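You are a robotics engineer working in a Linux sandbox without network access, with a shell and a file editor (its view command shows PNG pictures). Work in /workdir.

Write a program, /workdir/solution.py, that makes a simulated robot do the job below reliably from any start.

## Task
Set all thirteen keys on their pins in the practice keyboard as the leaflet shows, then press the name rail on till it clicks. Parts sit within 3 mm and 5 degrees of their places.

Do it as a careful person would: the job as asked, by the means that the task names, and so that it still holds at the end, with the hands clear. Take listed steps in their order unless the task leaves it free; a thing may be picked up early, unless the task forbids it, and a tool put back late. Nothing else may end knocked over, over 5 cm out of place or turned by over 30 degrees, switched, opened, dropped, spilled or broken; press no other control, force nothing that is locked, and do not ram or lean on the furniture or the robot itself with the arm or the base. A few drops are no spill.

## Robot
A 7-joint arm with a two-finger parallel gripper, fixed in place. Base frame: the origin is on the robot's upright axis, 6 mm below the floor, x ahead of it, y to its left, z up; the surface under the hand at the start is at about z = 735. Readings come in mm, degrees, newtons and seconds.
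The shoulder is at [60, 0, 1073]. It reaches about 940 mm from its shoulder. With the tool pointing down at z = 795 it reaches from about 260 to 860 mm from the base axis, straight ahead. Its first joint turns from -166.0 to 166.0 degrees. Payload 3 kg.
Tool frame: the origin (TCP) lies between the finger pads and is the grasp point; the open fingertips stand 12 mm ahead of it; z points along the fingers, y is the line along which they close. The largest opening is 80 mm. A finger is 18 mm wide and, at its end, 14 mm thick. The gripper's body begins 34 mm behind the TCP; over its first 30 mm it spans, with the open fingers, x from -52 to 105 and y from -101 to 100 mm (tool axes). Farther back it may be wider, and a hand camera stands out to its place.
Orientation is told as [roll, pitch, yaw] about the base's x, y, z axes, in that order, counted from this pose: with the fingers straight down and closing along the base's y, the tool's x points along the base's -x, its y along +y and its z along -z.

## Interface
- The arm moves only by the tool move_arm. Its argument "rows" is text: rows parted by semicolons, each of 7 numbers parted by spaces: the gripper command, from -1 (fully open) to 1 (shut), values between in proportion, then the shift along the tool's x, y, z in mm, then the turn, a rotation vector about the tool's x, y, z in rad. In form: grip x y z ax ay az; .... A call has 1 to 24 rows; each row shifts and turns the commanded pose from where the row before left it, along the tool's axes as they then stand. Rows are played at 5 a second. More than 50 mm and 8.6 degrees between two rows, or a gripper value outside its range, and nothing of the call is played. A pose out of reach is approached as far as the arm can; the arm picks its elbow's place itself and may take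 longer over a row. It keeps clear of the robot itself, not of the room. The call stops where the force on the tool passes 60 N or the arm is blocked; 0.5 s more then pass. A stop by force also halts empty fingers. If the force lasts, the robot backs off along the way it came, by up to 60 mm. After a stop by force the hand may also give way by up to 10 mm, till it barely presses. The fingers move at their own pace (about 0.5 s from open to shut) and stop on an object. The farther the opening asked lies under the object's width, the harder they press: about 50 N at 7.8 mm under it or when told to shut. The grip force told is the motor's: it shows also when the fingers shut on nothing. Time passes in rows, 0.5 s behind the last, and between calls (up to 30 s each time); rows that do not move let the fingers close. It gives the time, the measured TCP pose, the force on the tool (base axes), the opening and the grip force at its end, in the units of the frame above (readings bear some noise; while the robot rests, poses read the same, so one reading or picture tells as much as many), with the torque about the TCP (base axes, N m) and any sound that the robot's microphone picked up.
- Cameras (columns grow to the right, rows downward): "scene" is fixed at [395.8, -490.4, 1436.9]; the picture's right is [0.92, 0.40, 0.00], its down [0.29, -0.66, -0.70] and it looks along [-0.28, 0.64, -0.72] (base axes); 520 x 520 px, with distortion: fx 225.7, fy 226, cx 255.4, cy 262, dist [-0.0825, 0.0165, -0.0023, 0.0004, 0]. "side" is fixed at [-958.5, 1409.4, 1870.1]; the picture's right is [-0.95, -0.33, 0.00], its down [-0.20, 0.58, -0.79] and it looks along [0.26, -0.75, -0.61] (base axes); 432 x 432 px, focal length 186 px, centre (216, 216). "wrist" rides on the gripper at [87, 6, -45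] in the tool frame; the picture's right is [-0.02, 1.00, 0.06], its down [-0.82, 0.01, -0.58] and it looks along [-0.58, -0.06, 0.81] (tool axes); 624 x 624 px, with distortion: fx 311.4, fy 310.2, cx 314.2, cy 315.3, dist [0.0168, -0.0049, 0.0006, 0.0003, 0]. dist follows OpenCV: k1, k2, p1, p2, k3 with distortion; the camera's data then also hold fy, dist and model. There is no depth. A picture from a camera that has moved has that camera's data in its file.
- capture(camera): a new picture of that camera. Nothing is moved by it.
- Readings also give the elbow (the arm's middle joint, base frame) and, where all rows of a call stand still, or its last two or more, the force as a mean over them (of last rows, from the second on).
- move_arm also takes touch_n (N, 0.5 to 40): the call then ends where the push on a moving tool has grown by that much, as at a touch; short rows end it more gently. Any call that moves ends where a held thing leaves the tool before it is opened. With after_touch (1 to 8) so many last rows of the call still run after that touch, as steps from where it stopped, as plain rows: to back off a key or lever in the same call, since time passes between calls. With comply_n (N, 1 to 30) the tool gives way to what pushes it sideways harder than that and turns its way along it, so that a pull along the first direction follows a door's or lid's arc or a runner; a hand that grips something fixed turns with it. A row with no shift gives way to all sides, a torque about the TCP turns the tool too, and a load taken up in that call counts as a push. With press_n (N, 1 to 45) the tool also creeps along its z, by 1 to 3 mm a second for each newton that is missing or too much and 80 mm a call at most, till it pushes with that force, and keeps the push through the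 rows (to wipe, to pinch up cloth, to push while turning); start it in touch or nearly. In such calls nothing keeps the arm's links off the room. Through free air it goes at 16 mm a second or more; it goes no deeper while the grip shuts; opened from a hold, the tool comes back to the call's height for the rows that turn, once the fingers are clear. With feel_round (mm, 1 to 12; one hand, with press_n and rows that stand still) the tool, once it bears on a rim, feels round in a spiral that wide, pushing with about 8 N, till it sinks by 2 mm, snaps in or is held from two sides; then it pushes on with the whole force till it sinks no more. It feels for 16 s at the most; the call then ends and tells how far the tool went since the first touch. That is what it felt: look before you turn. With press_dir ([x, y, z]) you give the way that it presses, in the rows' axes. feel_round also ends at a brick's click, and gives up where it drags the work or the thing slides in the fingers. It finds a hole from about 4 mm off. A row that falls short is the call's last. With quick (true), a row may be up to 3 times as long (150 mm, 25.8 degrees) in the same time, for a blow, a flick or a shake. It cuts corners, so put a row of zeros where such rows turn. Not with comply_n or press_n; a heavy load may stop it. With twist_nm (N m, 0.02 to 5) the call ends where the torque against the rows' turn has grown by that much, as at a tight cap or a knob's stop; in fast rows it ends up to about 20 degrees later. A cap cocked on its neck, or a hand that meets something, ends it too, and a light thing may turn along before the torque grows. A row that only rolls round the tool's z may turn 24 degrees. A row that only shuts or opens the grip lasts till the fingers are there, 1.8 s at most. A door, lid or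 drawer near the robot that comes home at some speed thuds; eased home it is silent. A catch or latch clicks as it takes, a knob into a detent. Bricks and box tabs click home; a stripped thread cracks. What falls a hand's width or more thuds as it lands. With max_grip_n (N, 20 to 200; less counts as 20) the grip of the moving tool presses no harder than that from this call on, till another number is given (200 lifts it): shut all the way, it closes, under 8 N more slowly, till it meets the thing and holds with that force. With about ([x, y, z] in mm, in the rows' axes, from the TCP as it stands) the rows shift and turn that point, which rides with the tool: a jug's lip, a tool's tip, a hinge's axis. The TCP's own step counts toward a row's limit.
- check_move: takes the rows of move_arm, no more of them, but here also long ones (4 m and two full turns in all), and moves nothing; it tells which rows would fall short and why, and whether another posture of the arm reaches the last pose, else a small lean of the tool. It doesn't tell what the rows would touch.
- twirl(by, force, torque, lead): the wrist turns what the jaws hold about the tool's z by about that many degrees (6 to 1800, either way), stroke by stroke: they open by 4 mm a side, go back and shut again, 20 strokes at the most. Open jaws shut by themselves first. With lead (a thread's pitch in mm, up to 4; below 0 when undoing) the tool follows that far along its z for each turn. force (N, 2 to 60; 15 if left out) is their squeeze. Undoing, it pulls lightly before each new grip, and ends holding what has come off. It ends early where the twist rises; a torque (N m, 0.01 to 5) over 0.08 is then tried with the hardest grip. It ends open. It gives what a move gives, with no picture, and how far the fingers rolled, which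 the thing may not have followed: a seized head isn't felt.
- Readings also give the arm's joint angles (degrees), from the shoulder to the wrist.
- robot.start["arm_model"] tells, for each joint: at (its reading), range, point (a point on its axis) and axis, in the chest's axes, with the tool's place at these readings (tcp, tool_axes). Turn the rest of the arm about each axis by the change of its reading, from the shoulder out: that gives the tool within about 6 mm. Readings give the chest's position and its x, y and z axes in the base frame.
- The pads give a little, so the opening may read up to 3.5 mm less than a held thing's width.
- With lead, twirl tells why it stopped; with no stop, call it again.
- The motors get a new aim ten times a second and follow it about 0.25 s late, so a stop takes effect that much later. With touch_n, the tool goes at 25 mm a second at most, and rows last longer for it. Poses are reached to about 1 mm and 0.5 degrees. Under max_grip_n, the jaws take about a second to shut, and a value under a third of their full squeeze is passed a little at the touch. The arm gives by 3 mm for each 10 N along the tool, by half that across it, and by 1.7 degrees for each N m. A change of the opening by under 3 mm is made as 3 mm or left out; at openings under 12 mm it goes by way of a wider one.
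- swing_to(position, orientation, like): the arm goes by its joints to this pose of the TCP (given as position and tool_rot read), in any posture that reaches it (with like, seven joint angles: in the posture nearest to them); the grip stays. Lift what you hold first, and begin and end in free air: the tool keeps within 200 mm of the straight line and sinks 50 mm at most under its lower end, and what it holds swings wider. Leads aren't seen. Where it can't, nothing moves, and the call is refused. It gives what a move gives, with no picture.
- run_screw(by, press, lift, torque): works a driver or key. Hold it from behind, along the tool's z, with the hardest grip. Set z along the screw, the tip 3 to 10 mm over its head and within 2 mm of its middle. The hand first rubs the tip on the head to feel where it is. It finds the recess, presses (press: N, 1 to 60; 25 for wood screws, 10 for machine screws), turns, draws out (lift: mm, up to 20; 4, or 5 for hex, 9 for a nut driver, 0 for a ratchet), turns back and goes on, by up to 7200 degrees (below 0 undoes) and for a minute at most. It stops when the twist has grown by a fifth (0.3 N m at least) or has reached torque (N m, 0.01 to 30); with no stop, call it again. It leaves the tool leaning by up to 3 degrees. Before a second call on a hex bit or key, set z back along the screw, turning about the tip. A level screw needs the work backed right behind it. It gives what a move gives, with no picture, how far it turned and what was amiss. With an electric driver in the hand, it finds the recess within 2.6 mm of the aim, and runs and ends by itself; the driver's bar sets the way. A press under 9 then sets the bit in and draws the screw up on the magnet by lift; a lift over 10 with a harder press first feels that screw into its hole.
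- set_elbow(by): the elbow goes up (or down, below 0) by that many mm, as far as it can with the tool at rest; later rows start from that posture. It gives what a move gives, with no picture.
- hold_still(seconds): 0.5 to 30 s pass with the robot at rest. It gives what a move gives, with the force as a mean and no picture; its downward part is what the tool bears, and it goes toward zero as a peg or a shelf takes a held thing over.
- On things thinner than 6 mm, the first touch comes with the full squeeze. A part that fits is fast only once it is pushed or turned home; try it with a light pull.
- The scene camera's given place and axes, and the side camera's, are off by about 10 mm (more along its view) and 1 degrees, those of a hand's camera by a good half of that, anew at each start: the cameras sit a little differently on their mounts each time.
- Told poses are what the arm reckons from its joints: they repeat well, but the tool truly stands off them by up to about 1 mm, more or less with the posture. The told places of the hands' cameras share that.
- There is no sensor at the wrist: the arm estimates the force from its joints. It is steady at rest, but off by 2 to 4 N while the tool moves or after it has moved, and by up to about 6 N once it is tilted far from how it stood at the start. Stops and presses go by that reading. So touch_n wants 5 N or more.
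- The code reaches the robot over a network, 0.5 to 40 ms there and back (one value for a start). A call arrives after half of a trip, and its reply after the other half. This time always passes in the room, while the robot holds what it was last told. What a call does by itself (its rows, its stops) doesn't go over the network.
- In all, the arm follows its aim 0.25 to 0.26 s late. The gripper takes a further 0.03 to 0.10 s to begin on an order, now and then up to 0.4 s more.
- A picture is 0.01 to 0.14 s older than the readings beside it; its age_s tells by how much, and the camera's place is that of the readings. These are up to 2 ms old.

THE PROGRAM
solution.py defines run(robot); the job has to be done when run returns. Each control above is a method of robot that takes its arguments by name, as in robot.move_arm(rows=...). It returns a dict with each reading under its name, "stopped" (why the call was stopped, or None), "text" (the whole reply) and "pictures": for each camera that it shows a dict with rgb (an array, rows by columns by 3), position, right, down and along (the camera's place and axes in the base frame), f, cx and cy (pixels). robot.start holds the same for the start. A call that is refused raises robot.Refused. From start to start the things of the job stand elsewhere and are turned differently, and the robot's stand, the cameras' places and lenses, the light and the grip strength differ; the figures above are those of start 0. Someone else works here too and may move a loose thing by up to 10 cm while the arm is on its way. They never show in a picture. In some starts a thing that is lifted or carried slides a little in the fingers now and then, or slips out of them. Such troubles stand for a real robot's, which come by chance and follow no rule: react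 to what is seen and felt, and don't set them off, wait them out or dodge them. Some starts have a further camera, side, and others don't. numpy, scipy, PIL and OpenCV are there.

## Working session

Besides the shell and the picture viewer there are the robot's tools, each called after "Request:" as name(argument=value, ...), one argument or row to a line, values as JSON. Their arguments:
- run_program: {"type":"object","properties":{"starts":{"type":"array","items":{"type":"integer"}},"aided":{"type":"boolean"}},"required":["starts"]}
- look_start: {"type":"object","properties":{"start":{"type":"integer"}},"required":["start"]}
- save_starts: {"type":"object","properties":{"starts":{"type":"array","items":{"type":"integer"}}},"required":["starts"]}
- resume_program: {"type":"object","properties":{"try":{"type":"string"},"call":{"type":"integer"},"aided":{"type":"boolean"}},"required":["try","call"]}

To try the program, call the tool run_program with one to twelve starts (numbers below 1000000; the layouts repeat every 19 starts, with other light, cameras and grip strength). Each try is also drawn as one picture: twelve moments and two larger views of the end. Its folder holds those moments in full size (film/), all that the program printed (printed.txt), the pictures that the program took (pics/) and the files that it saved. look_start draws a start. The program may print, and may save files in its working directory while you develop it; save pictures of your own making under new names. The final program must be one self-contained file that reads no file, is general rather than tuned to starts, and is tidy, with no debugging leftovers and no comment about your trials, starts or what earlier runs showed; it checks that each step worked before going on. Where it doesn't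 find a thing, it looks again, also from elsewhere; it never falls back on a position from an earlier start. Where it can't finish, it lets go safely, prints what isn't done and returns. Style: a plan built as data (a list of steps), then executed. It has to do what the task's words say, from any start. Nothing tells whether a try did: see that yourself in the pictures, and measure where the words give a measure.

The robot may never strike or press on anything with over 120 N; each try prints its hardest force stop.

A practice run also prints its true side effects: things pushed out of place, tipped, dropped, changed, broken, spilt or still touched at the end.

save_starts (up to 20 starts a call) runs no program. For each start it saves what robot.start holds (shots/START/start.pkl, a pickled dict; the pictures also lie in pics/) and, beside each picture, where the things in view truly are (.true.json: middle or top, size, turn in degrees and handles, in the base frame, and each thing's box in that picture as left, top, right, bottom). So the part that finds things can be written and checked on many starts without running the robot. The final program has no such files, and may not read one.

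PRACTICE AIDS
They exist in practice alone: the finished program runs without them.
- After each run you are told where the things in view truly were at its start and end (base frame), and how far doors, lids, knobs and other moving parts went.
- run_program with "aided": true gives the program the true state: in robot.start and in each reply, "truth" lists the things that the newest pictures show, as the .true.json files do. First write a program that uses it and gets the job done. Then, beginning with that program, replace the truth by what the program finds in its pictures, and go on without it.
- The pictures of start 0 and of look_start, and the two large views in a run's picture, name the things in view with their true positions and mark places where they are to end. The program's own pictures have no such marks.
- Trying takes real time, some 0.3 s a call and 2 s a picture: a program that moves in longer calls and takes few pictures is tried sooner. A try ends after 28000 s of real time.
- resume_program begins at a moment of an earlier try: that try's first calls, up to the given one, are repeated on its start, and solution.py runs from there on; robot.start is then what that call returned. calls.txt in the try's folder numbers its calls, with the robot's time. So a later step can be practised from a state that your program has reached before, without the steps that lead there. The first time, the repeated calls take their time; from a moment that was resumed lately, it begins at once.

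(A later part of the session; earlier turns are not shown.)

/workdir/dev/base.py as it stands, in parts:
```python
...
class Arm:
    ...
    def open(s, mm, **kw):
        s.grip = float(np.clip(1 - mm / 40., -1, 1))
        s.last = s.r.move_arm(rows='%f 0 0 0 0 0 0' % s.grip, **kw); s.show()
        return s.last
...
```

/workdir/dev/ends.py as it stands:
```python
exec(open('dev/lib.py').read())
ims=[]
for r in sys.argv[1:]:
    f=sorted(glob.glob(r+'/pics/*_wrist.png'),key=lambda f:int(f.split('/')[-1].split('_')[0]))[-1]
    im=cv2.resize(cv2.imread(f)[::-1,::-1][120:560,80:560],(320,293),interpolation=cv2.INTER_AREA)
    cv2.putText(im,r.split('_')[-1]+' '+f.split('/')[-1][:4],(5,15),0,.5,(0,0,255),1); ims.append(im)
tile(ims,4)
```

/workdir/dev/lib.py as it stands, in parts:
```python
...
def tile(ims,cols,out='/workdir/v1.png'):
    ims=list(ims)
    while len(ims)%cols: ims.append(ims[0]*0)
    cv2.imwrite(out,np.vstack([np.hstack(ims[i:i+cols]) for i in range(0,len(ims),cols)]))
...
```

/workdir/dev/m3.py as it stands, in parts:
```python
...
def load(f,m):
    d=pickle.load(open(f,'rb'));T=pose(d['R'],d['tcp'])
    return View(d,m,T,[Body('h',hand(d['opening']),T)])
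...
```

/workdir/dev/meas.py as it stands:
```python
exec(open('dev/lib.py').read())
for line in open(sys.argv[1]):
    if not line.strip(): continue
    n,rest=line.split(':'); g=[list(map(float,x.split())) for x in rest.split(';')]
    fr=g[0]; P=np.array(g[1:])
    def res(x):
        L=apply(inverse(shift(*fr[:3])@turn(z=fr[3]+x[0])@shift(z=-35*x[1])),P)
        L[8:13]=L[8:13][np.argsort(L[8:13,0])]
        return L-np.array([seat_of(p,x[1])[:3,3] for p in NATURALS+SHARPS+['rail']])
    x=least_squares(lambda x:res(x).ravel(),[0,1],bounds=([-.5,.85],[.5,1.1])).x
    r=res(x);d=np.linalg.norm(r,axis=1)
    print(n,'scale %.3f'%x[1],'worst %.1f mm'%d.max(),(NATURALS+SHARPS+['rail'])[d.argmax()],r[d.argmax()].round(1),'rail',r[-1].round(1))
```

View /workdir/v1.png

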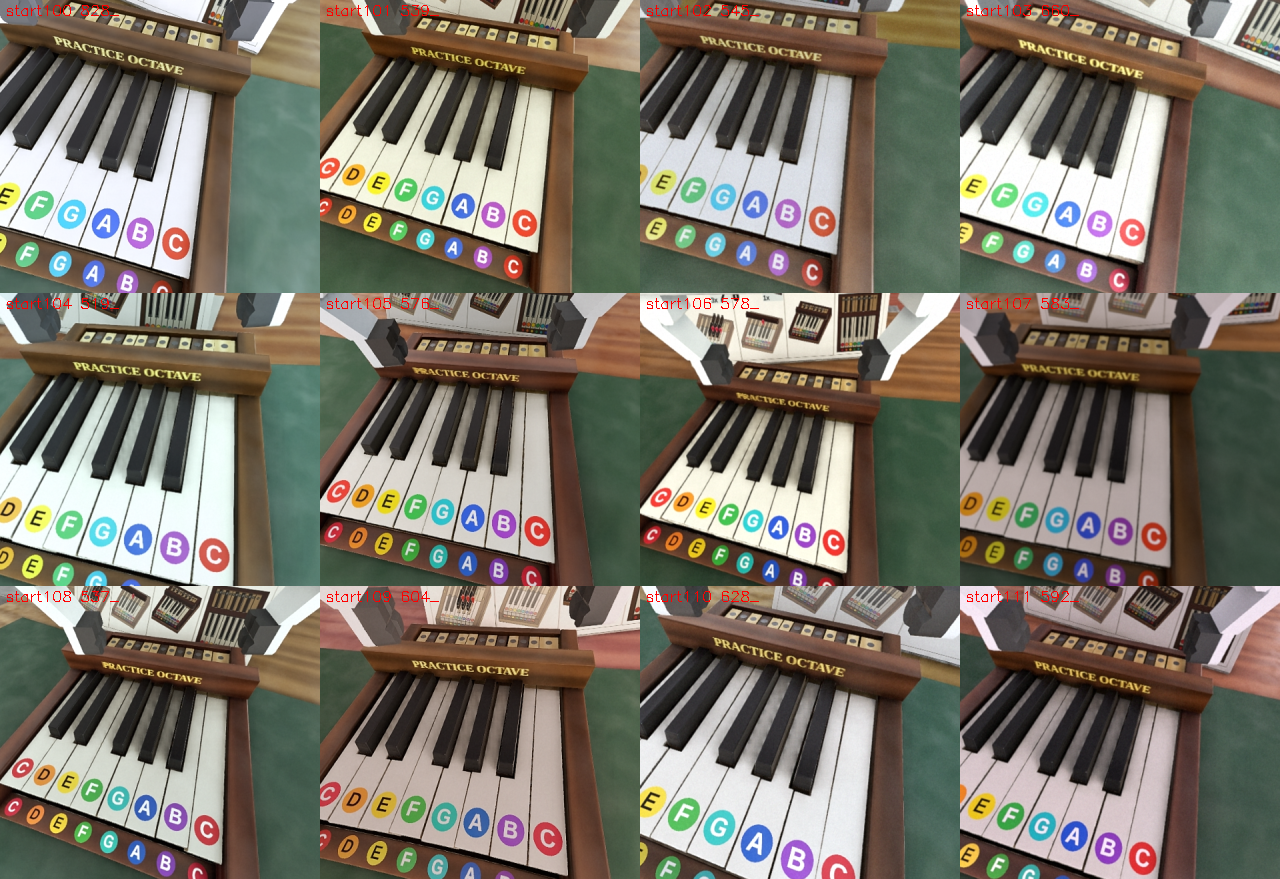

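Request:
run_program(
  starts=[112,113,114,115,116,117,118,2013,3420,47197,581023,902314],
  aided=false,
)

```text
start 112: the program ran to its end; ended at 798 s after 538 calls; force stops 0; side effects: none; picture: runs/024_start112/film.png
truly, at the start (base frame, mm): key frame middle [362.0, 465.0, 768.0], turned -43.0 degrees; red dot key middle [523.0, 283.0, 745.0], turned -46.0 degrees; orange dot key middle [558.0, 246.0, 745.0], turned -46.0 degrees; yellow dot key middle [415.0, 175.0, 745.0], turned -121.0 degrees; green dot key middle [118.0, 708.0, 745.0], turned -46.0 degrees; teal dot key middle [622.0, 179.0, 745.0], turned -46.0 degrees; blue dot key middle [469.0, 360.0, 745.0], turned 137.0 degrees; purple dot key middle [53.0, 777.0, 745.0], turned -46.0 degrees; wide red dot key middle [153.0, 672.0, 745.0], turned -46.0 degrees; sharp key middle [203.0, 637.0, 751.0], turned -52.0 degrees; sharp key middle [480.0, 325.0, 751.0], turned 135.0 degrees; sharp key middle [86.0, 743.0, 751.0], turned -46.0 degrees; sharp key middle [591.0, 213.0, 751.0], turned -46.0 degrees; sharp key middle [192.0, 340.0, 751.0], turned 36.0 degrees; name rail middle [222.0, 584.0, 748.0], turned 45.0 degrees; keyboard project board middle [314.0, 455.0, 730.0], turned -46.0 degrees
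truly, at the end (base frame, mm): key frame middle [362.0, 465.0, 768.0], turned -43.0 degrees; red dot key middle [307.0, 522.0, 774.0], turned -42.0 degrees; orange dot key middle [324.0, 506.0, 774.0], turned -43.0 degrees; yellow dot key middle [341.0, 491.0, 774.0], turned -43.0 degrees; green dot key middle [357.0, 476.0, 774.0], turned -43.0 degrees; teal dot key middle [374.0, 461.0, 774.0], turned -43.0 degrees; blue dot key middle [390.0, 445.0, 774.0], turned -43.0 degrees; purple dot key middle [407.0, 430.0, 774.0], turned -43.0 degrees; wide red dot key middle [424.0, 415.0, 774.0], turned -43.0 degrees; sharp key middle [380.0, 488.0, 779.0], turned -43.0 degrees; sharp key middle [331.0, 534.0, 779.0], turned -43.0 degrees; sharp key middle [398.0, 471.0, 779.0], turned -43.0 degrees; sharp key middle [351.0, 515.0, 779.0], turned -43.0 degrees; sharp key middle [417.0, 453.0, 779.0], turned -43.0 degrees; name rail middle [391.0, 496.0, 802.0], turned -43.0 degrees; keyboard project board middle [314.0, 455.0, 730.0], turned -46.0 degrees
rail: the arm stopped: stopped in row 3: the held thing left the tool; the commanded pose is now the measured one

start 113: the program ran to its end; ended at 823 s after 543 calls; force stops 0; side effects: none; picture: runs/024_start113/film.png
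truly, at the start (base frame, mm): key frame middle [345.0, 424.0, 778.0], turned -48.0 degrees; red dot key middle [511.0, 239.0, 754.0], turned -49.0 degrees; orange dot key middle [545.0, 200.0, 754.0], turned 131.0 degrees; yellow dot key middle [62.0, 774.0, 754.0], turned 133.0 degrees; green dot key middle [601.0, 86.0, 754.0], turned -54.0 degrees; teal dot key middle [210.0, 562.0, 754.0], turned -54.0 degrees; blue dot key middle [113.0, 676.0, 754.0], turned 132.0 degrees; purple dot key middle [451.0, 309.0, 754.0], turned 132.0 degrees; wide red dot key middle [161.0, 646.0, 754.0], turned -49.0 degrees; sharp key middle [198.0, 606.0, 760.0], turned -53.0 degrees; sharp key middle [468.0, 279.0, 760.0], turned 134.0 degrees; sharp key middle [98.0, 720.0, 760.0], turned -49.0 degrees; sharp key middle [576.0, 166.0, 760.0], turned -49.0 degrees; sharp key middle [189.0, 327.0, 760.0], turned 34.0 degrees; name rail middle [354.0, 152.0, 754.0], turned 140.0 degrees; keyboard project board middle [311.0, 421.0, 739.0], turned -49.0 degrees
truly, at the end (base frame, mm): key frame middle [346.0, 425.0, 778.0], turned -48.0 degrees; red dot key middle [296.0, 488.0, 784.0], turned -48.0 degrees; orange dot key middle [311.0, 470.0, 784.0], turned -48.0 degrees; yellow dot key middle [326.0, 453.0, 784.0], turned -48.0 degrees; green dot key middle [341.0, 436.0, 784.0], turned -48.0 degrees; teal dot key middle [356.0, 419.0, 784.0], turned -48.0 degrees; blue dot key middle [371.0, 402.0, 784.0], turned -48.0 degrees; purple dot key middle [386.0, 385.0, 784.0], turned -48.0 degrees; wide red dot key middle [402.0, 369.0, 784.0], turned -48.0 degrees; sharp key middle [339.0, 477.0, 789.0], turned -48.0 degrees; sharp key middle [383.0, 427.0, 789.0],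 turned -48.0 degrees; sharp key middle [321.0, 497.0, 789.0], turned -48.0 degrees; sharp key middle [365.0, 446.0, 789.0], turned -48.0 degrees; sharp key middle [401.0, 408.0, 789.0], turned -48.0 degrees; name rail middle [378.0, 453.0, 812.0], turned -48.0 degrees; keyboard project board middle [311.0, 421.0, 739.0], turned -49.0 degrees

start 114: the program ran to its end; ended at 859 s after 580 calls; force stops 0; side effects: none; picture: runs/024_start114/film.png
truly, at the start (base frame, mm): key frame middle [342.0, 458.0, 777.0], turned -59.0 degrees; red dot key middle [495.0, 251.0, 754.0], turned -55.0 degrees; orange dot key middle [180.0, 703.0, 754.0], turned -55.0 degrees; yellow dot key middle [423.0, 311.0, 754.0], turned 121.0 degrees; green dot key middle [275.0, 580.0, 754.0], turned 122.0 degrees; teal dot key middle [572.0, 140.0, 754.0], turned -55.0 degrees; blue dot key middle [523.0, 211.0, 754.0], turned -55.0 degrees; purple dot key middle [129.0, 776.0, 754.0], turned -55.0 degrees; wide red dot key middle [207.0, 665.0, 754.0], turned -55.0 degrees; sharp key middle [233.0, 629.0, 760.0], turned 125.0 degrees; sharp key middle [478.0, 303.0, 760.0], turned 125.0 degrees; sharp key middle [155.0, 740.0, 760.0], turned -55.0 degrees; sharp key middle [548.0, 177.0, 760.0], turned -55.0 degrees; sharp key middle [212.0, 336.0, 760.0], turned 48.0 degrees; name rail middle [336.0, 138.0, 754.0], turned 121.0 degrees; keyboard project board middle [322.0, 438.0, 740.0], turned -55.0 degrees
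truly, at the end (base frame, mm): key frame middle [342.0, 458.0, 777.0], turned -59.0 degrees; red dot key middle [306.0, 526.0, 783.0], turned -59.0 degrees; orange dot key middle [317.0, 507.0, 783.0], turned -59.0 degrees; yellow dot key middle [328.0, 488.0, 783.0], turned -59.0 degrees; green dot key middle [339.0, 469.0, 783.0], turned -59.0 degrees; teal dot key middle [352.0, 451.0, 783.0], turned -59.0 degrees; blue dot key middle [363.0, 432.0, 783.0], turned -59.0 degrees; purple dot key middle [375.0, 412.0, 783.0], turned -59.0 degrees; wide red dot key middle [387.0, 394.0, 783.0], turned -58.0 degrees; sharp key middle [379.0, 454.0, 788.0], turned -58.0 degrees; sharp key middle [391.0, 432.0, 788.0], turned -58.0 degrees; sharp key middle [345.0, 509.0, 788.0], turned -59.0 degrees; sharp key middle [330.0, 531.0, 788.0], turned -58.0 degrees; sharp key middle [366.0, 476.0, 788.0], turned -58.0 degrees; name rail middle [378.0, 479.0, 810.0], turned 121.0 degrees; keyboard project board middle [322.0, 438.0, 740.0], turned -55.0 degrees

start 115: the program ran to its end; ended at 657 s after 457 calls; force stops 0; side effects: none; picture: runs/024_start115/film.png
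truly, at the start (base frame, mm): key frame middle [308.0, 473.0, 766.0], turned -51.0 degrees; red dot key middle [464.0, 291.0, 743.0], turned -49.0 degrees; orange dot key middle [96.0, 719.0, 743.0], turned -49.0 degrees; yellow dot key middle [179.0, 594.0, 743.0], turned -34.0 degrees; green dot key middle [396.0, 368.0, 743.0], turned 121.0 degrees; teal dot key middle [554.0, 186.0, 743.0], turned -49.0 degrees; blue dot key middle [496.0, 253.0, 743.0], turned -49.0 degrees; purple dot key middle [36.0, 787.0, 743.0], turned -49.0 degrees; wide red dot key middle [127.0, 682.0, 743.0], turned -49.0 degrees; sharp key middle [157.0, 648.0, 749.0], turned -47.0 degrees; sharp key middle [412.0, 310.0, 749.0], turned 137.0 degrees; sharp key middle [66.0, 754.0, 749.0], turned -49.0 degrees; sharp key middle [526.0, 220.0, 749.0], turned -49.0 degrees; sharp key middle [53.0, 482.0, 749.0], turned -139.0 degrees; name rail middle [343.0, 175.0, 746.0], turned 120.0 degrees; keyboard project board middle [270.0, 465.0, 728.0], turned -49.0 degrees
truly, at the end (base frame, mm): key frame middle [309.0, 473.0, 766.0], turned -51.0 degrees; red dot key middle [264.0, 536.0, 771.0], turned -51.0 degrees; orange dot key middle [277.0, 518.0, 771.0], turned -51.0 degrees; yellow dot key middle [291.0, 501.0, 771.0], turned -51.0 degrees; green dot key middle [305.0, 484.0, 771.0], turned -51.0 degrees; teal dot key middle [319.0, 468.0, 771.0], turned -51.0 degrees; blue dot key middle [332.0, 451.0, 771.0], turned -51.0 degrees; purple dot key middle [346.0, 434.0, 771.0], turned -51.0 degrees; wide red dot key middle [360.0, 416.0, 771.0], turned -51.0 degrees; sharp key middle [304.0, 523.0, 777.0], turned -51.0 degrees; sharp key middle [288.0, 543.0, 777.0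], turned -51.0 degrees; sharp key middle [328.0, 494.0, 777.0], turned -51.0 degrees; sharp key middle [344.0, 474.0, 777.0], turned -51.0 degrees; sharp key middle [359.0, 454.0, 777.0], turned -51.0 degrees; name rail middle [340.0, 499.0, 798.0], turned -51.0 degrees; keyboard project board middle [270.0, 465.0, 728.0], turned -49.0 degrees

start 116: the program ran to its end; ended at 865 s after 597 calls; force stops 0; side effects: none; picture: runs/024_start116/film.png
truly, at the start (base frame, mm): key frame middle [473.0, 276.0, 777.0], turned -72.0 degrees; red dot key middle [539.0, 11.0, 754.0], turned -79.0 degrees; yellow dot key middle [428.0, 586.0, 754.0], turned 100.0 degrees; green dot key middle [261.0, 459.0, 754.0], turned -167.0 degrees; teal dot key middle [566.0, -130.0, 754.0], turned -79.0 degrees; blue dot key middle [634.0, -22.0, 754.0], turned 97.0 degrees; purple dot key middle [519.0, 125.0, 754.0], turned 103.0 degrees; wide red dot key middle [437.0, 537.0, 754.0], turned -79.0 degrees; sharp key middle [447.0, 490.0, 760.0], turned -79.0 degrees; sharp key middle [531.0, 58.0, 760.0], turned 101.0 degrees; sharp key middle [419.0, 633.0, 760.0], turned -79.0 degrees; sharp key middle [558.0, -84.0, 760.0], turned -79.0 degrees; sharp key middle [298.0, 255.0, 760.0], turned 23.0 degrees; name rail middle [376.0, -67.0, 754.0], turned 96.0 degrees
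truly, at the end (base frame, mm): key frame middle [475.0, 277.0, 777.0], turned -72.0 degrees; red dot key middle [455.0, 355.0, 783.0], turned -71.0 degrees; orange dot key middle [462.0, 333.0, 783.0], turned -71.0 degrees; yellow dot key middle [469.0, 311.0, 783.0], turned -72.0 degrees; green dot key middle [476.0, 289.0, 783.0], turned -71.0 degrees; teal dot key middle [483.0, 268.0, 783.0], turned -72.0 degrees; blue dot key middle [490.0, 246.0, 783.0], turned -72.0 degrees; purple dot key middle [498.0, 224.0, 783.0], turned -72.0 degrees; wide red dot key middle [505.0, 203.0, 783.0], turned -72.0 degrees; sharp key middle [481.0, 354.0, 789.0], turned -71.0 degrees; sharp key middle [511.0, 265.0, 789.0], turned -71.0 degrees; sharp key middle [503.0, 290.0, 789.0], turned -72.0 degrees; sharp key middle [490.0, 328.0, 789.0], turned -71.0 degrees; sharp key middle [519.0, 240.0, 789.0], turned -71.0 degrees; name rail middle [516.0, 291.0, 811.0], turned 108.0 degrees; keyboard project board middle [454.0, 268.0, 739.0], turned -79.0 degrees

start 117: the program ran to its end; ended at 1188 s after 795 calls; force stops 0; side effects: none; picture: runs/024_start117/film.png
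truly, at the start (base frame, mm): key frame middle [371.0, 478.0, 769.0], turned -56.0 degrees; red dot key middle [522.0, 278.0, 747.0], turned -59.0 degrees; orange dot key middle [232.0, 765.0, 747.0], turned -59.0 degrees; yellow dot key middle [319.0, 619.0, 747.0], turned 120.0 degrees; green dot key middle [533.0, 390.0, 747.0], turned 106.0 degrees; teal dot key middle [593.0, 158.0, 747.0], turned -59.0 degrees; blue dot key middle [547.0, 235.0, 747.0], turned -59.0 degrees; purple dot key middle [186.0, 843.0, 747.0], turned -59.0 degrees; wide red dot key middle [257.0, 724.0, 747.0], turned -59.0 degrees; sharp key middle [287.0, 662.0, 753.0], turned -62.0 degrees; sharp key middle [504.0, 321.0, 753.0], turned 124.0 degrees; sharp key middle [210.0, 805.0, 753.0], turned -59.0 degrees; sharp key middle [570.0, 198.0, 753.0], turned -59.0 degrees; sharp key middle [268.0, 302.0, 753.0], turned -152.0 degrees; name rail middle [410.0, 103.0, 747.0], turned -52.0 degrees
truly, at the end (base frame, mm): key frame middle [371.0, 478.0, 769.0], turned -56.0 degrees; red dot key middle [332.0, 544.0, 775.0], turned -56.0 degrees; orange dot key middle [344.0, 526.0, 775.0], turned -56.0 degrees; yellow dot key middle [357.0, 508.0, 775.0], turned -56.0 degrees; green dot key middle [369.0, 490.0, 775.0], turned -56.0 degrees; teal dot key middle [381.0, 472.0, 775.0], turned -56.0 degrees; blue dot key middle [393.0, 454.0, 775.0], turned -56.0 degrees; purple dot key middle [405.0, 435.0, 775.0], turned -56.0 degrees; wide red dot key middle [418.0, 418.0, 775.0], turned -56.0 degrees; sharp key middle [358.0, 551.0, 780.0], turned -56.0 degrees; sharp key middle [408.0, 476.0, 780.0], turned -57.0 degrees; sharp key middle [372.0, 529.0, 780.0], turned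 -56.0 degrees; sharp key middle [393.0, 497.0, 780.0], turned -56.0 degrees; sharp key middle [421.0, 455.0, 780.0], turned -56.0 degrees; name rail middle [405.0, 501.0, 802.0], turned -56.0 degrees; keyboard project board middle [359.0, 483.0, 732.0], turned -59.0 degrees
E: E is not to be made out in the fingers
E: E is not to be made out in the fingers
E: E is not to be made out in the fingers
E: E is not to be made out in the fingers

start 118: the program ran to its end; ended at 1208 s after 830 calls; force stops 0; side effects: none; picture: runs/024_start118/film.png
truly, at the start (base frame, mm): key frame middle [515.0, 127.0, 768.0], turned -92.0 degrees; red dot key middle [504.0, -128.0, 745.0], turned -92.0 degrees; orange dot key middle [524.0, 429.0, 745.0], turned -92.0 degrees; yellow dot key middle [486.0, -34.0, 745.0], turned 88.0 degrees; green dot key middle [525.0, 284.0, 745.0], turned -84.0 degrees; teal dot key middle [528.0, -348.0, 734.0], turned -173.0 degrees; blue dot key middle [502.0, -177.0, 745.0], turned -92.0 degrees; purple dot key middle [527.0, 519.0, 745.0], turned -92.0 degrees; wide red dot key middle [522.0, 382.0, 745.0], turned -92.0 degrees; sharp key middle [516.0, 337.0, 751.0], turned 81.0 degrees; sharp key middle [516.0, -70.0, 751.0], turned 82.0 degrees; sharp key middle [526.0, 474.0, 751.0], turned -92.0 degrees; sharp key middle [502.0, -220.0, 751.0], turned -92.0 degrees; sharp key middle [360.0, 304.0, 751.0], turned -175.0 degrees; name rail middle [314.0, -120.0, 745.0], turned 84.0 degrees
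truly, at the end (base frame, mm): key frame middle [515.0, 127.0, 768.0], turned -92.0 degrees; red dot key middle [523.0, 207.0, 774.0], turned -92.0 degrees; orange dot key middle [522.0, 185.0, 774.0], turned -92.0 degrees; yellow dot key middle [521.0, 161.0, 774.0], turned -92.0 degrees; green dot key middle [521.0, 139.0, 774.0], turned -92.0 degrees; teal dot key middle [520.0, 116.0, 774.0], turned -92.0 degrees; blue dot key middle [519.0, 92.0, 774.0], turned -92.0 degrees; purple dot key middle [518.0, 69.0, 774.0], turned -92.0 degrees; wide red dot key middle [517.0, 46.0, 774.0], turned -92.0 degrees; sharp key middle [548.0, 197.0, 780.0], turned -92.0 degrees; sharp key middle [545.0, 103.0, 780.0], turned -92.0 degrees; sharp key middle [547.0, 170.0, 780.0], turned -92.0 degrees; sharp key middle [546.0, 129.0, 780.0], turned -92.0 degrees; sharp key middle [543.0, 77.0, 780.0], turned -92.0 degrees; name rail middle [559.0, 125.0, 803.0], turned -92.0 degrees; keyboard project board middle [480.0, 128.0, 730.0], turned -92.0 degrees
G: G has turned in the fingers
G: the fingers did not close on G

start 2013: the program ran to its end; ended at 787 s after 533 calls; force stops 0; side effects: none; picture: runs/024_start2013/film.png
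truly, at the start (base frame, mm): key frame middle [345.0, 424.0, 778.0], turned -48.0 degrees; red dot key middle [511.0, 239.0, 754.0], turned -49.0 degrees; orange dot key middle [545.0, 200.0, 754.0], turned 131.0 degrees; yellow dot key middle [62.0, 774.0, 754.0], turned 133.0 degrees; green dot key middle [601.0, 86.0, 754.0], turned -54.0 degrees; teal dot key middle [210.0, 562.0, 754.0], turned -54.0 degrees; blue dot key middle [113.0, 676.0, 754.0], turned 132.0 degrees; purple dot key middle [451.0, 309.0, 754.0], turned 132.0 degrees; wide red dot key middle [161.0, 646.0, 754.0], turned -49.0 degrees; sharp key middle [198.0, 606.0, 760.0], turned -53.0 degrees; sharp key middle [468.0, 279.0, 760.0], turned 134.0 degrees; sharp key middle [98.0, 720.0, 760.0], turned -49.0 degrees; sharp key middle [576.0, 166.0, 760.0], turned -49.0 degrees; sharp key middle [189.0, 327.0, 760.0], turned 34.0 degrees; name rail middle [354.0, 152.0, 754.0], turned 140.0 degrees; keyboard project board middle [311.0, 421.0, 739.0], turned -49.0 degrees
truly, at the end (base frame, mm): key frame middle [345.0, 425.0, 778.0], turned -48.0 degrees; red dot key middle [296.0, 487.0, 784.0], turned -48.0 degrees; orange dot key middle [311.0, 470.0, 784.0], turned -48.0 degrees; yellow dot key middle [326.0, 453.0, 784.0], turned -48.0 degrees; green dot key middle [341.0, 436.0, 784.0], turned -49.0 degrees; teal dot key middle [356.0, 419.0, 784.0], turned -48.0 degrees; blue dot key middle [371.0, 402.0, 784.0], turned -48.0 degrees; purple dot key middle [387.0, 385.0, 784.0], turned -48.0 degrees; wide red dot key middle [402.0, 368.0, 784.0], turned -48.0 degrees; sharp key middle [321.0, 497.0, 789.0], turned -48.0 degrees; sharp key middle [383.0, 428.0, 789.0],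 turned -48.0 degrees; sharp key middle [339.0, 477.0, 789.0], turned -48.0 degrees; sharp key middle [366.0, 447.0, 789.0], turned -48.0 degrees; sharp key middle [400.0, 408.0, 789.0], turned -49.0 degrees; name rail middle [377.0, 453.0, 812.0], turned 132.0 degrees; keyboard project board middle [311.0, 421.0, 739.0], turned -49.0 degrees

start 3420: the program ran to its end; ended at 941 s after 643 calls; force stops 0; side effects: none; picture: runs/024_start3420/film.png
truly, at the start (base frame, mm): key frame middle [342.0, 458.0, 777.0], turned -59.0 degrees; red dot key middle [495.0, 251.0, 754.0], turned -55.0 degrees; orange dot key middle [180.0, 703.0, 754.0], turned -55.0 degrees; yellow dot key middle [423.0, 311.0, 754.0], turned 121.0 degrees; green dot key middle [275.0, 580.0, 754.0], turned 122.0 degrees; teal dot key middle [572.0, 140.0, 754.0], turned -55.0 degrees; blue dot key middle [523.0, 211.0, 754.0], turned -55.0 degrees; purple dot key middle [129.0, 776.0, 754.0], turned -55.0 degrees; wide red dot key middle [207.0, 665.0, 754.0], turned -55.0 degrees; sharp key middle [233.0, 629.0, 760.0], turned 125.0 degrees; sharp key middle [478.0, 303.0, 760.0], turned 125.0 degrees; sharp key middle [155.0, 740.0, 760.0], turned -55.0 degrees; sharp key middle [548.0, 177.0, 760.0], turned -55.0 degrees; sharp key middle [212.0, 336.0, 760.0], turned 48.0 degrees; name rail middle [336.0, 138.0, 754.0], turned 121.0 degrees; keyboard project board middle [322.0, 438.0, 740.0], turned -55.0 degrees
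truly, at the end (base frame, mm): key frame middle [342.0, 458.0, 777.0], turned -59.0 degrees; red dot key middle [306.0, 527.0, 783.0], turned -59.0 degrees; orange dot key middle [318.0, 508.0, 783.0], turned -59.0 degrees; yellow dot key middle [329.0, 489.0, 783.0], turned -59.0 degrees; green dot key middle [340.0, 470.0, 783.0], turned -59.0 degrees; teal dot key middle [352.0, 451.0, 783.0], turned -59.0 degrees; blue dot key middle [363.0, 432.0, 783.0], turned -59.0 degrees; purple dot key middle [375.0, 414.0, 783.0], turned -59.0 degrees; wide red dot key middle [386.0, 395.0, 783.0], turned -59.0 degrees; sharp key middle [345.0, 509.0, 788.0], turned -59.0 degrees; sharp key middle [392.0, 433.0, 788.0], turned -58.0 degrees; sharp key middle [330.0, 531.0, 788.0], turned -59.0 degrees; sharp key middle [378.0, 454.0, 788.0], turned -59.0 degrees; sharp key middle [364.0, 476.0, 788.0], turned -59.0 degrees; name rail middle [378.0, 480.0, 810.0], turned 121.0 degrees; keyboard project board middle [322.0, 438.0, 740.0], turned -55.0 degrees
C: the arm stopped: stopped in row 3: the held thing left the tool; the commanded pose is now the measured one

start 47197: the program ran to its end; ended at 743 s after 500 calls; force stops 0; side effects: none; picture: runs/024_start47197/film.png
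truly, at the start (base frame, mm): key frame middle [308.0, 473.0, 766.0], turned -51.0 degrees; red dot key middle [464.0, 291.0, 743.0], turned -49.0 degrees; orange dot key middle [96.0, 719.0, 743.0], turned -49.0 degrees; yellow dot key middle [179.0, 594.0, 743.0], turned -34.0 degrees; green dot key middle [396.0, 369.0, 743.0], turned 121.0 degrees; teal dot key middle [554.0, 186.0, 743.0], turned -49.0 degrees; blue dot key middle [496.0, 253.0, 743.0], turned -49.0 degrees; purple dot key middle [36.0, 787.0, 743.0], turned -49.0 degrees; wide red dot key middle [127.0, 682.0, 743.0], turned -49.0 degrees; sharp key middle [157.0, 648.0, 749.0], turned -47.0 degrees; sharp key middle [412.0, 310.0, 749.0], turned 137.0 degrees; sharp key middle [66.0, 754.0, 749.0], turned -49.0 degrees; sharp key middle [526.0, 220.0, 749.0], turned -49.0 degrees; sharp key middle [53.0, 482.0, 749.0], turned -139.0 degrees; name rail middle [343.0, 175.0, 746.0], turned 120.0 degrees; keyboard project board middle [270.0, 465.0, 728.0], turned -49.0 degrees
truly, at the end (base frame, mm): key frame middle [308.0, 473.0, 766.0], turned -51.0 degrees; red dot key middle [264.0, 536.0, 771.0], turned -51.0 degrees; orange dot key middle [277.0, 519.0, 771.0], turned -51.0 degrees; yellow dot key middle [291.0, 501.0, 771.0], turned -51.0 degrees; green dot key middle [305.0, 484.0, 771.0], turned -51.0 degrees; teal dot key middle [319.0, 468.0, 771.0], turned -51.0 degrees; blue dot key middle [332.0, 450.0, 771.0], turned -51.0 degrees; purple dot key middle [346.0, 434.0, 771.0], turned -51.0 degrees; wide red dot key middle [360.0, 417.0, 771.0], turned -51.0 degrees; sharp key middle [328.0, 494.0, 777.0], turned -51.0 degrees; sharp key middle [288.0, 544.0, 777.0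], turned -51.0 degrees; sharp key middle [304.0, 523.0, 777.0], turned -51.0 degrees; sharp key middle [345.0, 474.0, 777.0], turned -51.0 degrees; sharp key middle [359.0, 454.0, 777.0], turned -51.0 degrees; name rail middle [340.0, 499.0, 798.0], turned 129.0 degrees; keyboard project board middle [270.0, 465.0, 728.0], turned -49.0 degrees
G: G is no longer where it was

start 581023: the program ran to its end; ended at 867 s after 630 calls; force stops 0; side effects: none; picture: runs/024_start581023/film.png
truly, at the start (base frame, mm): key frame middle [371.0, 478.0, 769.0], turned -56.0 degrees; red dot key middle [522.0, 278.0, 747.0], turned -59.0 degrees; orange dot key middle [232.0, 765.0, 747.0], turned -59.0 degrees; yellow dot key middle [319.0, 619.0, 747.0], turned 120.0 degrees; green dot key middle [533.0, 390.0, 747.0], turned 106.0 degrees; teal dot key middle [593.0, 158.0, 747.0], turned -59.0 degrees; blue dot key middle [547.0, 235.0, 747.0], turned -59.0 degrees; purple dot key middle [186.0, 843.0, 747.0], turned -59.0 degrees; wide red dot key middle [257.0, 724.0, 747.0], turned -59.0 degrees; sharp key middle [287.0, 662.0, 753.0], turned -62.0 degrees; sharp key middle [505.0, 321.0, 753.0], turned 124.0 degrees; sharp key middle [210.0, 805.0, 753.0], turned -59.0 degrees; sharp key middle [570.0, 198.0, 753.0], turned -59.0 degrees; sharp key middle [268.0, 302.0, 753.0], turned -152.0 degrees; name rail middle [410.0, 103.0, 747.0], turned -52.0 degrees; keyboard project board middle [359.0, 483.0, 732.0], turned -59.0 degrees
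truly, at the end (base frame, mm): key frame middle [372.0, 478.0, 769.0], turned -56.0 degrees; red dot key middle [332.0, 544.0, 775.0], turned -56.0 degrees; orange dot key middle [344.0, 526.0, 775.0], turned -56.0 degrees; yellow dot key middle [357.0, 508.0, 775.0], turned -56.0 degrees; green dot key middle [368.0, 490.0, 775.0], turned -56.0 degrees; teal dot key middle [381.0, 472.0, 775.0], turned -56.0 degrees; blue dot key middle [393.0, 454.0, 775.0], turned -56.0 degrees; purple dot key middle [406.0, 435.0, 775.0], turned -56.0 degrees; wide red dot key middle [417.0, 417.0, 775.0], turned -56.0 degrees; sharp key middle [371.0, 528.0, 780.0], turned -56.0 degrees; sharp key middle [407.0, 476.0, 780.0], turned -56.0 degrees; sharp key middle [357.0, 550.0, 780.0], turned -56.0 degrees; sharp key middle [392.0, 496.0, 780.0], turned -56.0 degrees; sharp key middle [421.0, 455.0, 780.0], turned -56.0 degrees; name rail middle [406.0, 501.0, 802.0], turned 124.0 degrees; keyboard project board middle [359.0, 483.0, 732.0], turned -59.0 degrees
rail: the hand met something beside rail
rail: the hand met something beside rail
rail: the hand met something beside rail

start 902314: the program ran to its end; ended at 1008 s after 703 calls; force stops 0; side effects: none; picture: runs/024_start902314/film.png
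truly, at the start (base frame, mm): key frame middle [515.0, 127.0, 768.0], turned -92.0 degrees; red dot key middle [504.0, -128.0, 745.0], turned -92.0 degrees; orange dot key middle [524.0, 429.0, 745.0], turned -92.0 degrees; yellow dot key middle [486.0, -34.0, 745.0], turned 88.0 degrees; green dot key middle [524.0, 284.0, 745.0], turned -84.0 degrees; teal dot key middle [528.0, -346.0, 734.0], turned -172.0 degrees; blue dot key middle [503.0, -177.0, 745.0], turned -92.0 degrees; purple dot key middle [527.0, 519.0, 745.0], turned -92.0 degrees; wide red dot key middle [522.0, 382.0, 745.0], turned -92.0 degrees; sharp key middle [516.0, 337.0, 751.0], turned 81.0 degrees; sharp key middle [516.0, -70.0, 751.0], turned 82.0 degrees; sharp key middle [526.0, 474.0, 751.0], turned -92.0 degrees; sharp key middle [502.0, -220.0, 751.0], turned -92.0 degrees; sharp key middle [360.0, 304.0, 751.0], turned -175.0 degrees; name rail middle [314.0, -120.0, 745.0], turned 84.0 degrees; keyboard project board middle [479.0, 128.0, 730.0], turned -92.0 degrees
truly, at the end (base frame, mm): key frame middle [516.0, 127.0, 768.0], turned -92.0 degrees; red dot key middle [523.0, 208.0, 774.0], turned -92.0 degrees; orange dot key middle [523.0, 185.0, 774.0], turned -92.0 degrees; yellow dot key middle [521.0, 162.0, 774.0], turned -92.0 degrees; green dot key middle [521.0, 139.0, 774.0], turned -92.0 degrees; teal dot key middle [520.0, 116.0, 774.0], turned -92.0 degrees; blue dot key middle [519.0, 93.0, 774.0], turned -92.0 degrees; purple dot key middle [518.0, 70.0, 774.0], turned -92.0 degrees; wide red dot key middle [518.0, 47.0, 774.0], turned -92.0 degrees; sharp key middle [545.0, 130.0, 780.0], turned -92.0 degrees; sharp key middle [544.0, 103.0, 780.0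], turned -92.0 degrees; sharp key middle [547.0, 170.0, 780.0], turned -92.0 degrees; sharp key middle [548.0, 198.0, 780.0], turned -92.0 degrees; sharp key middle [543.0, 77.0, 780.0], turned -92.0 degrees; name rail middle [559.0, 126.0, 803.0], turned -92.0 degrees; keyboard project board middle [480.0, 128.0, 730.0], turned -92.0 degrees
G: G has turned in the fingers
```

```bash
cd /workdir && cmp solution.py /tmp/final_023.py && cmp solution.py runs/024_start112/solution.py && echo same && cat > dev/end024.txt <<'E'
112: 362 465 768 -43; 307 522 774;324 506 774;341 491 774;357 476 774;374 461 774;390 445 774;407 430 774;424 415 774;380 488 779;331 534 779;398 471 779;351 515 779;417 453 779;391 496 802
113: 346 425 778 -48; 296 488 784;311 470 784;326 453 784;341 436 784;356 419 784;371 402 784;386 385 784;402 369 784;339 477 789;383 427 789;321 497 789;365 446 789;401 408 789;378 453 812
114: 342 458 777 -59; 306 526 783;317 507 783;328 488 783;339 469 783;352 451 783;363 432 783;375 412 783;387 394 783;379 454 788;391 432 788;345 509 788;330 531 788;366 476 788;378 479 810
115: 309 473 766 -51; 264 536 771;277 518 771;291 501 771;305 484 771;319 468 771;332 451 771;346 434 771;360 416 771;304 523 777;288 543 777;328 494 777;344 474 777;359 454 777;340 499 798
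116: 475 277 777 -72; 455 355 783;462 333 783;469 311 783;476 289 783;483 268 783;490 246 783;498 224 783;505 203 783;481 354 789;511 265 789;503 290 789;490 328 789;519 240 789;516 291 811
117: 371 478 769 -56; 332 544 775;344 526 775;357 508 775;369 490 775;381 472 775;393 454 775;405 435 775;418 418 775;358 551 780;408 476 780;372 529 780;393 497 780;421 455 780;405 501 802
118: 515 127 768 -92; 523 207 774;522 185 774;521 161 774;521 139 774;520 116 774;519 92 774;518 69 774;517 46 774;548 197 780;545 103 780;547 170 780;546 129 780;543 77 780;559 125 803
2013: 345 425 778 -48; 296 487 784;311 470 784;326 453 784;341 436 784;356 419 784;371 402 784;387 385 784;402 368 784;321 497 789;383 428 789;339 477 789;366 447 789;400 408 789;377 453 812
3420: 342 458 777 -59; 306 527 783;318 508 783;329 489 783;340 470 783;352 451 783;363 432 783;375 414 783;386 395 783;345 509 788;392 433 788;330 531 788;378 454 788;364 476 788;378 480 810
47197: 308 473 766 -51; 264 536 771;277 519 771;291 501 771;305 484 771;319 468 771;332 450 771;346 434 771;360 417 771;328 494 777;288 544 777;304 523 777;345 474 777;359 454 777;340 499 798
581023: 372 478 769 -56; 332 544 775;344 526 775;357 508 775;368 490 775;381 472 775;393 454 775;406 435 775;417 417 775;371 528 780;407 476 780;357 550 780;392 496 780;421 455 780;406 501 802
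902314: 516 127 768 -92; 523 208 774;523 185 774;521 162 774;521 139 774;520 116 774;519 93 774;518 70 774;518 47 774;545 130 780;544 103 780;547 170 780;548 198 780;543 77 780;559 126 803
E
python3 dev/meas.py dev/end024.txt; python3 dev/ends.py runs/024_*
```

```text
same
112 scale 0.962 worst 1.7 mm high C [0.3 1.7 0.2] rail [0.2 0.6 1.3]
113 scale 0.969 worst 1.2 mm rail [0.3 0.4 1.1] rail [0.3 0.4 1.1]
114 scale 0.947 worst 1.6 mm F sharp [ 0.4  1.5 -0.4] rail [0.8 0.5 0.8]
115 scale 0.928 worst 1.6 mm C [-1.   1.2 -0.6] rail [-0.6  0.1  0.5]
116 scale 0.981 worst 1.7 mm high C [-1.   1.3  0.1] rail [-0.4  0.7  0.6]
117 scale 0.937 worst 2.2 mm high C [-1.1  1.9  0.4] rail [-0.2  0.3  1.1]
118 scale 0.988 worst 1.8 mm rail [0.3 1.  1.4] rail [0.3 1.  1.4]
2013 scale 0.972 worst 1.5 mm F sharp [ 0.8  1.1 -0.7] rail [0.2 0.2 0.9]
3420 scale 0.944 worst 1.9 mm D [0.3 1.8 0.3] rail [0.  1.1 0.9]
47197 scale 0.934 worst 1.8 mm high C [-0.6  1.6 -0.6] rail [-0.2  0.6  0.2]
581023 scale 0.931 worst 1.4 mm rail [0.1 0.5 1.3] rail [0.1 0.5 1.3]
902314 scale 0.982 worst 1.7 mm rail [-0.4  0.3  1.6] rail [-0.4  0.3  1.6]
```

View /workdir/v1.png

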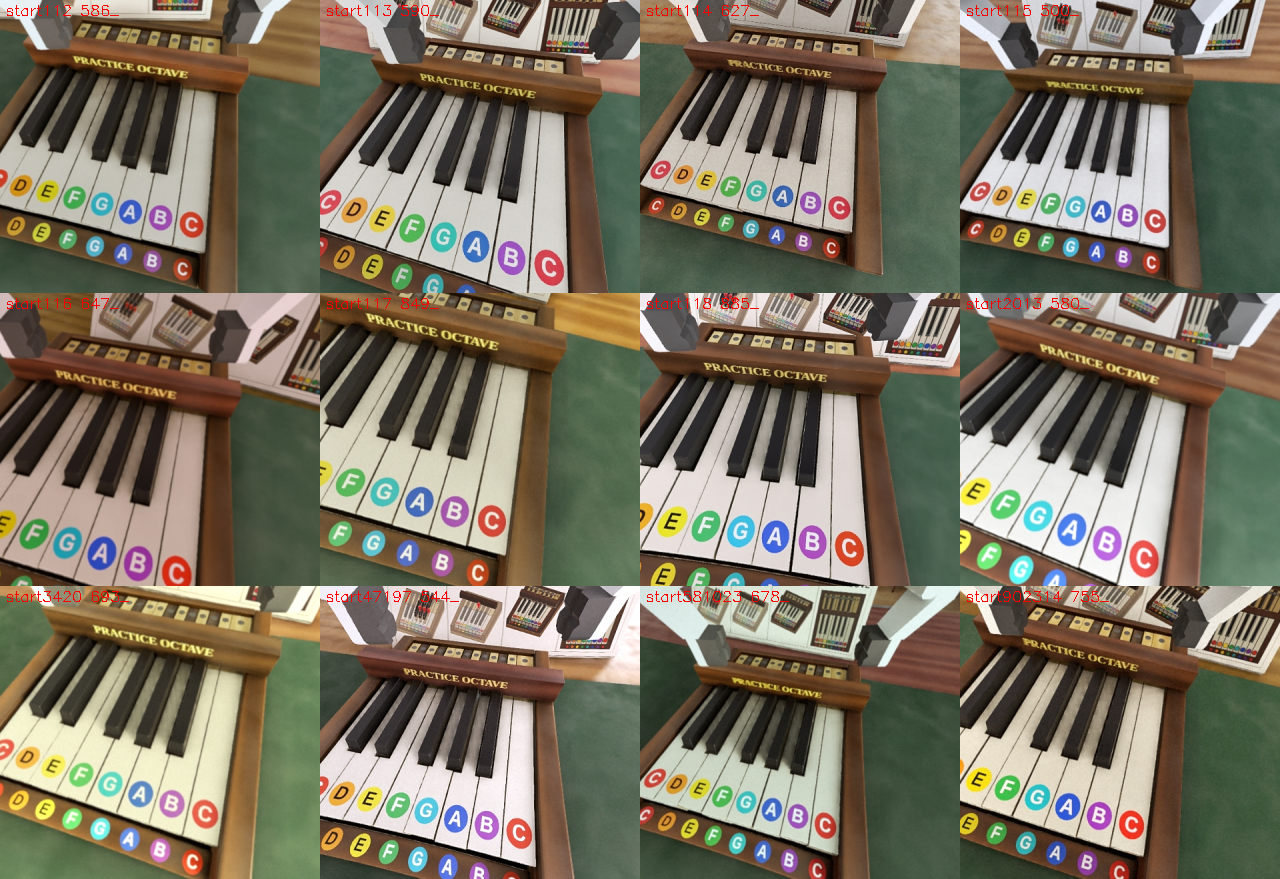

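```bash
cd /workdir && cat > dev/pl.py <<'E'
import glob,json,sys,numpy as np
r=sys.argv[1];a,b=map(int,sys.argv[2:4])
out=[]
for f in sorted(glob.glob(r+'/pics/*_wrist.json')):
    n=int(f.split('/')[-1][:3])
    if a<=n<=b:
        d=json.load(open(f)); out.append('%d:%s'%(n,','.join(str(int(x)) for x in d['position'])))
print(' '.join(out))
E
python3 dev/pl.py runs/024_start117 130 300; echo; python3 dev/pl.py runs/024_start581023 480 680
```

```text
131:236,452,909 133:236,450,864 136:236,451,841 141:217,504,934 145:279,414,933 148:283,600,901 151:282,600,827 163:392,527,909 165:392,527,949 172:282,601,866 174:282,601,905 177:282,601,817 183:248,735,1020 187:150,632,1020 190:283,598,1020 193:263,458,1019 196:396,505,1019 200:283,599,901 203:283,599,827 213:392,527,909 215:392,526,949 222:282,600,866 224:282,600,819 226:282,600,859 234:248,736,1018 237:149,632,1019 240:282,599,1020 244:261,457,1019 247:396,506,1019 250:282,599,902 253:284,600,827 263:392,527,908 265:391,527,949 272:283,600,866 274:282,600,818 280:248,735,1019 284:149,633,1019 287:282,599,1020 290:261,457,1019 293:396,506,1019 299:102,454,1049

485:377,233,1002 488:253,116,1002 493:381,85,1001 496:361,-45,1002 501:515,22,1002 507:327,207,893 510:324,204,824 517:379,233,1002 522:254,117,1002 525:383,86,1001 530:362,-45,1002 533:516,22,1002 539:328,208,892 542:325,204,825 549:378,235,1001 552:255,118,1001 557:384,86,1001 562:362,-43,1002 565:517,24,1002 570:107,642,1061 573:265,409,1061 579:421,174,1061 584:376,143,941 587:375,143,880 595:624,182,956 597:627,181,906 606:107,642,1096 609:264,408,1096 614:421,175,1096 619:490,139,993 622:491,138,942 629:472,176,911 631:473,177,864 639:471,96,898 642:472,97,833 650:475,388,931 652:476,389,885 654:476,389,858 661:248,464,935 665:306,375,934 675:248,466,935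 678:307,376,935
```

```bash
cd /workdir && python3 - <<'E'
exec(open('dev/lib.py').read())
ims=[]
for r,ns in (('024_start117',(148,151,163,165)),('024_start581023',(507,510,584,587))):
    for n in ns:
        im=cv2.resize(cv2.imread(f'runs/{r}/pics/{n:03d}_wrist.png')[::-1,::-1],(380,380),interpolation=cv2.INTER_AREA)
        cv2.putText(im,f'{r[9:]} {n}',(5,15),0,.5,(0,0,255),1);ims.append(im)
tile(ims,4)
E
```

```text
(no output)
```

View /workdir/v1.png

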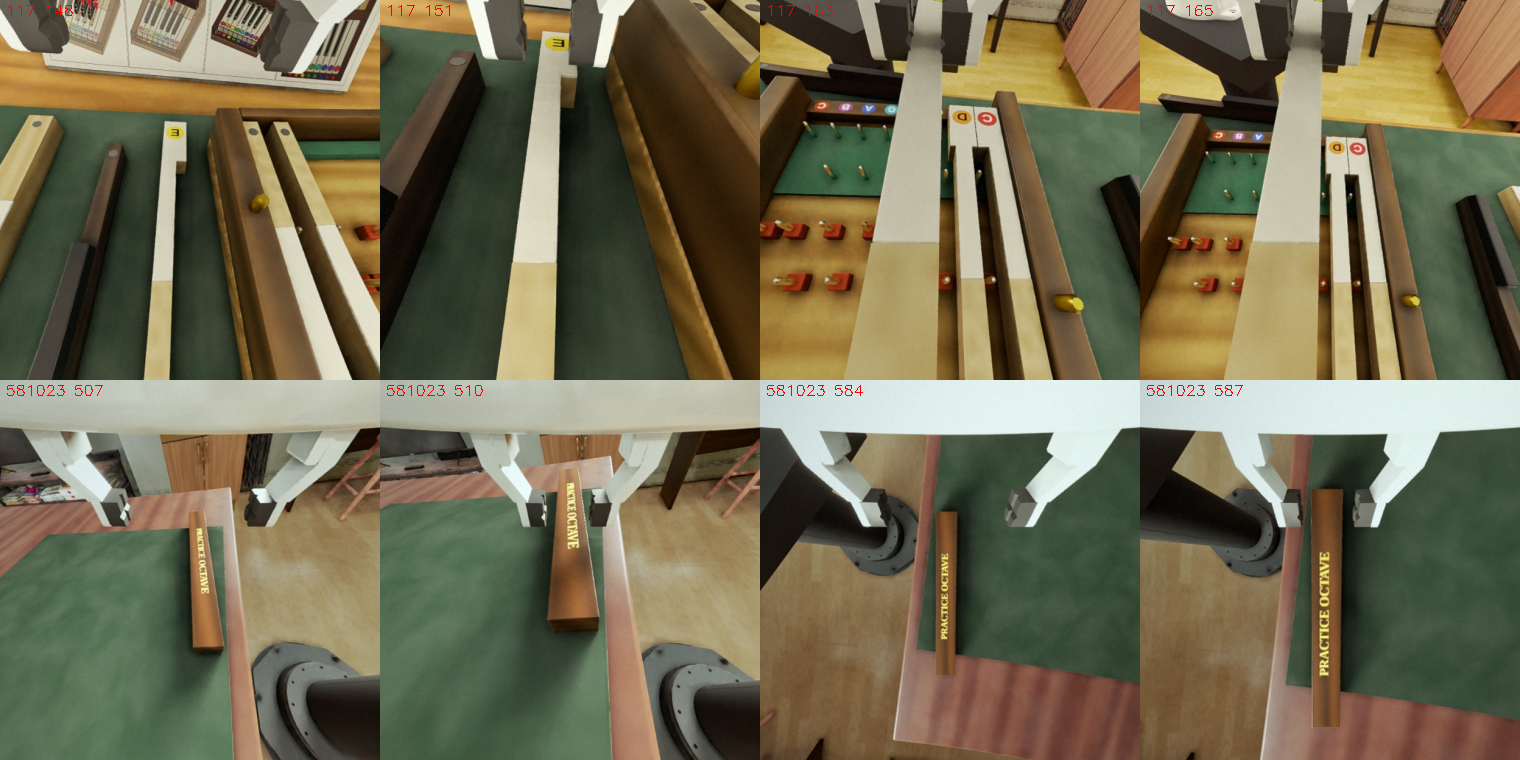

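Request:
save_starts(
  starts=[117,118,581023,902314],
)

```text
shots/117: start.pkl, pics/000_scene.true.json, pics/000_wrist.true.json, pics/000_side.true.json
shots/118: start.pkl, pics/000_scene.true.json, pics/000_wrist.true.json, pics/000_side.true.json
shots/581023: start.pkl, pics/000_scene.true.json, pics/000_wrist.true.json, pics/000_side.true.json
shots/902314: start.pkl, pics/000_scene.true.json, pics/000_wrist.true.json, pics/000_side.true.json
```

```bash
cd /workdir && cmp solution.py /tmp/final_023.py && echo same; cat runs/024_start117/pics/163_wrist.json | tr -d ' \n' | cut -c1-500; echo; python3 dev/pl.py runs/024_start581023 0 90; cat dev/gl.py | head -40
```

```text
same
{"position":[392.1,527.0,909.8],"right":[0.5533,-0.8294,-0.0768],"down":[-0.697,-0.5114,0.5026],"along":[-0.4562,-0.2246,-0.8611],"f":317.2,"cx":316.8,"cy":324.2,"fy":319.4,"dist":[-0.0216,0.0208,0.0007,0.0008,0],"model":"radial","age_s":0.041}

0:-43,444,1039 6:43,376,1137 9:213,382,974 13:324,298,964 19:432,335,973 22:448,454,1003 26:317,451,1004 29:179,515,964 33:196,454,994 36:274,337,993 40:151,340,934 43:110,463,1031 47:23,646,1032 50:54,807,1031 54:201,772,1031 57:245,634,1031 63:466,300,1031 69:579,205,1031 72:589,44,1030 76:391,97,1032 82:253,247,1032 86:407,219,900 89:408,220,828
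# dataset of glances: list of (run, state call, name, gripT, [views], [truths])
exec(open('/workdir/dev/lib.py').read())
import os
def glances(pats=('017_*','018_*','019_*','02*')):
    out=[]
    for r in sorted(sum([glob.glob('/workdir/runs/'+p) for p in pats],[])):
        if not os.path.exists(r+'/truth.pkl'): continue
        tr={}
        for c,n,t in pickle.load(open(r+'/truth.pkl','rb')): tr[n]=t   # the last entry with count n is the capture of view n
        for l in open(r+'/printed.txt'):
            if l.startswith('ADVANCE'): call=int(l.split()[-3])
            elif l.startswith('PICK'):
                g=eval(l[l.index('grip')+5:l.index(' w ')]); cur=dict(run=r.split('/')[-1],call=call,name=l[5:l.index(' grip')],grip=twist(np.array(g)),views=[],truth=[]); out.append(cur)
            elif l.startswith('   [view'): n=int(l[9:-2])
            elif l.startswith('glance_at_held'): cur['views'].append(n); cur['truth'].append(tr.get(n))
    return [g for g in out if g['views']]
def err(body,t):
    if not t: return np.full(4,np.nan)
    x=min(t,key=lambda x:np.linalg.norm(np.array(x.get('centre',[0,0,0]))-body.place))
    return np.r_[(np.array(x['centre'])-body.place)@body.T[:3,:3], np.ptp(x['foot_top_z'])-np.ptp(body.corners[:,2])]
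```

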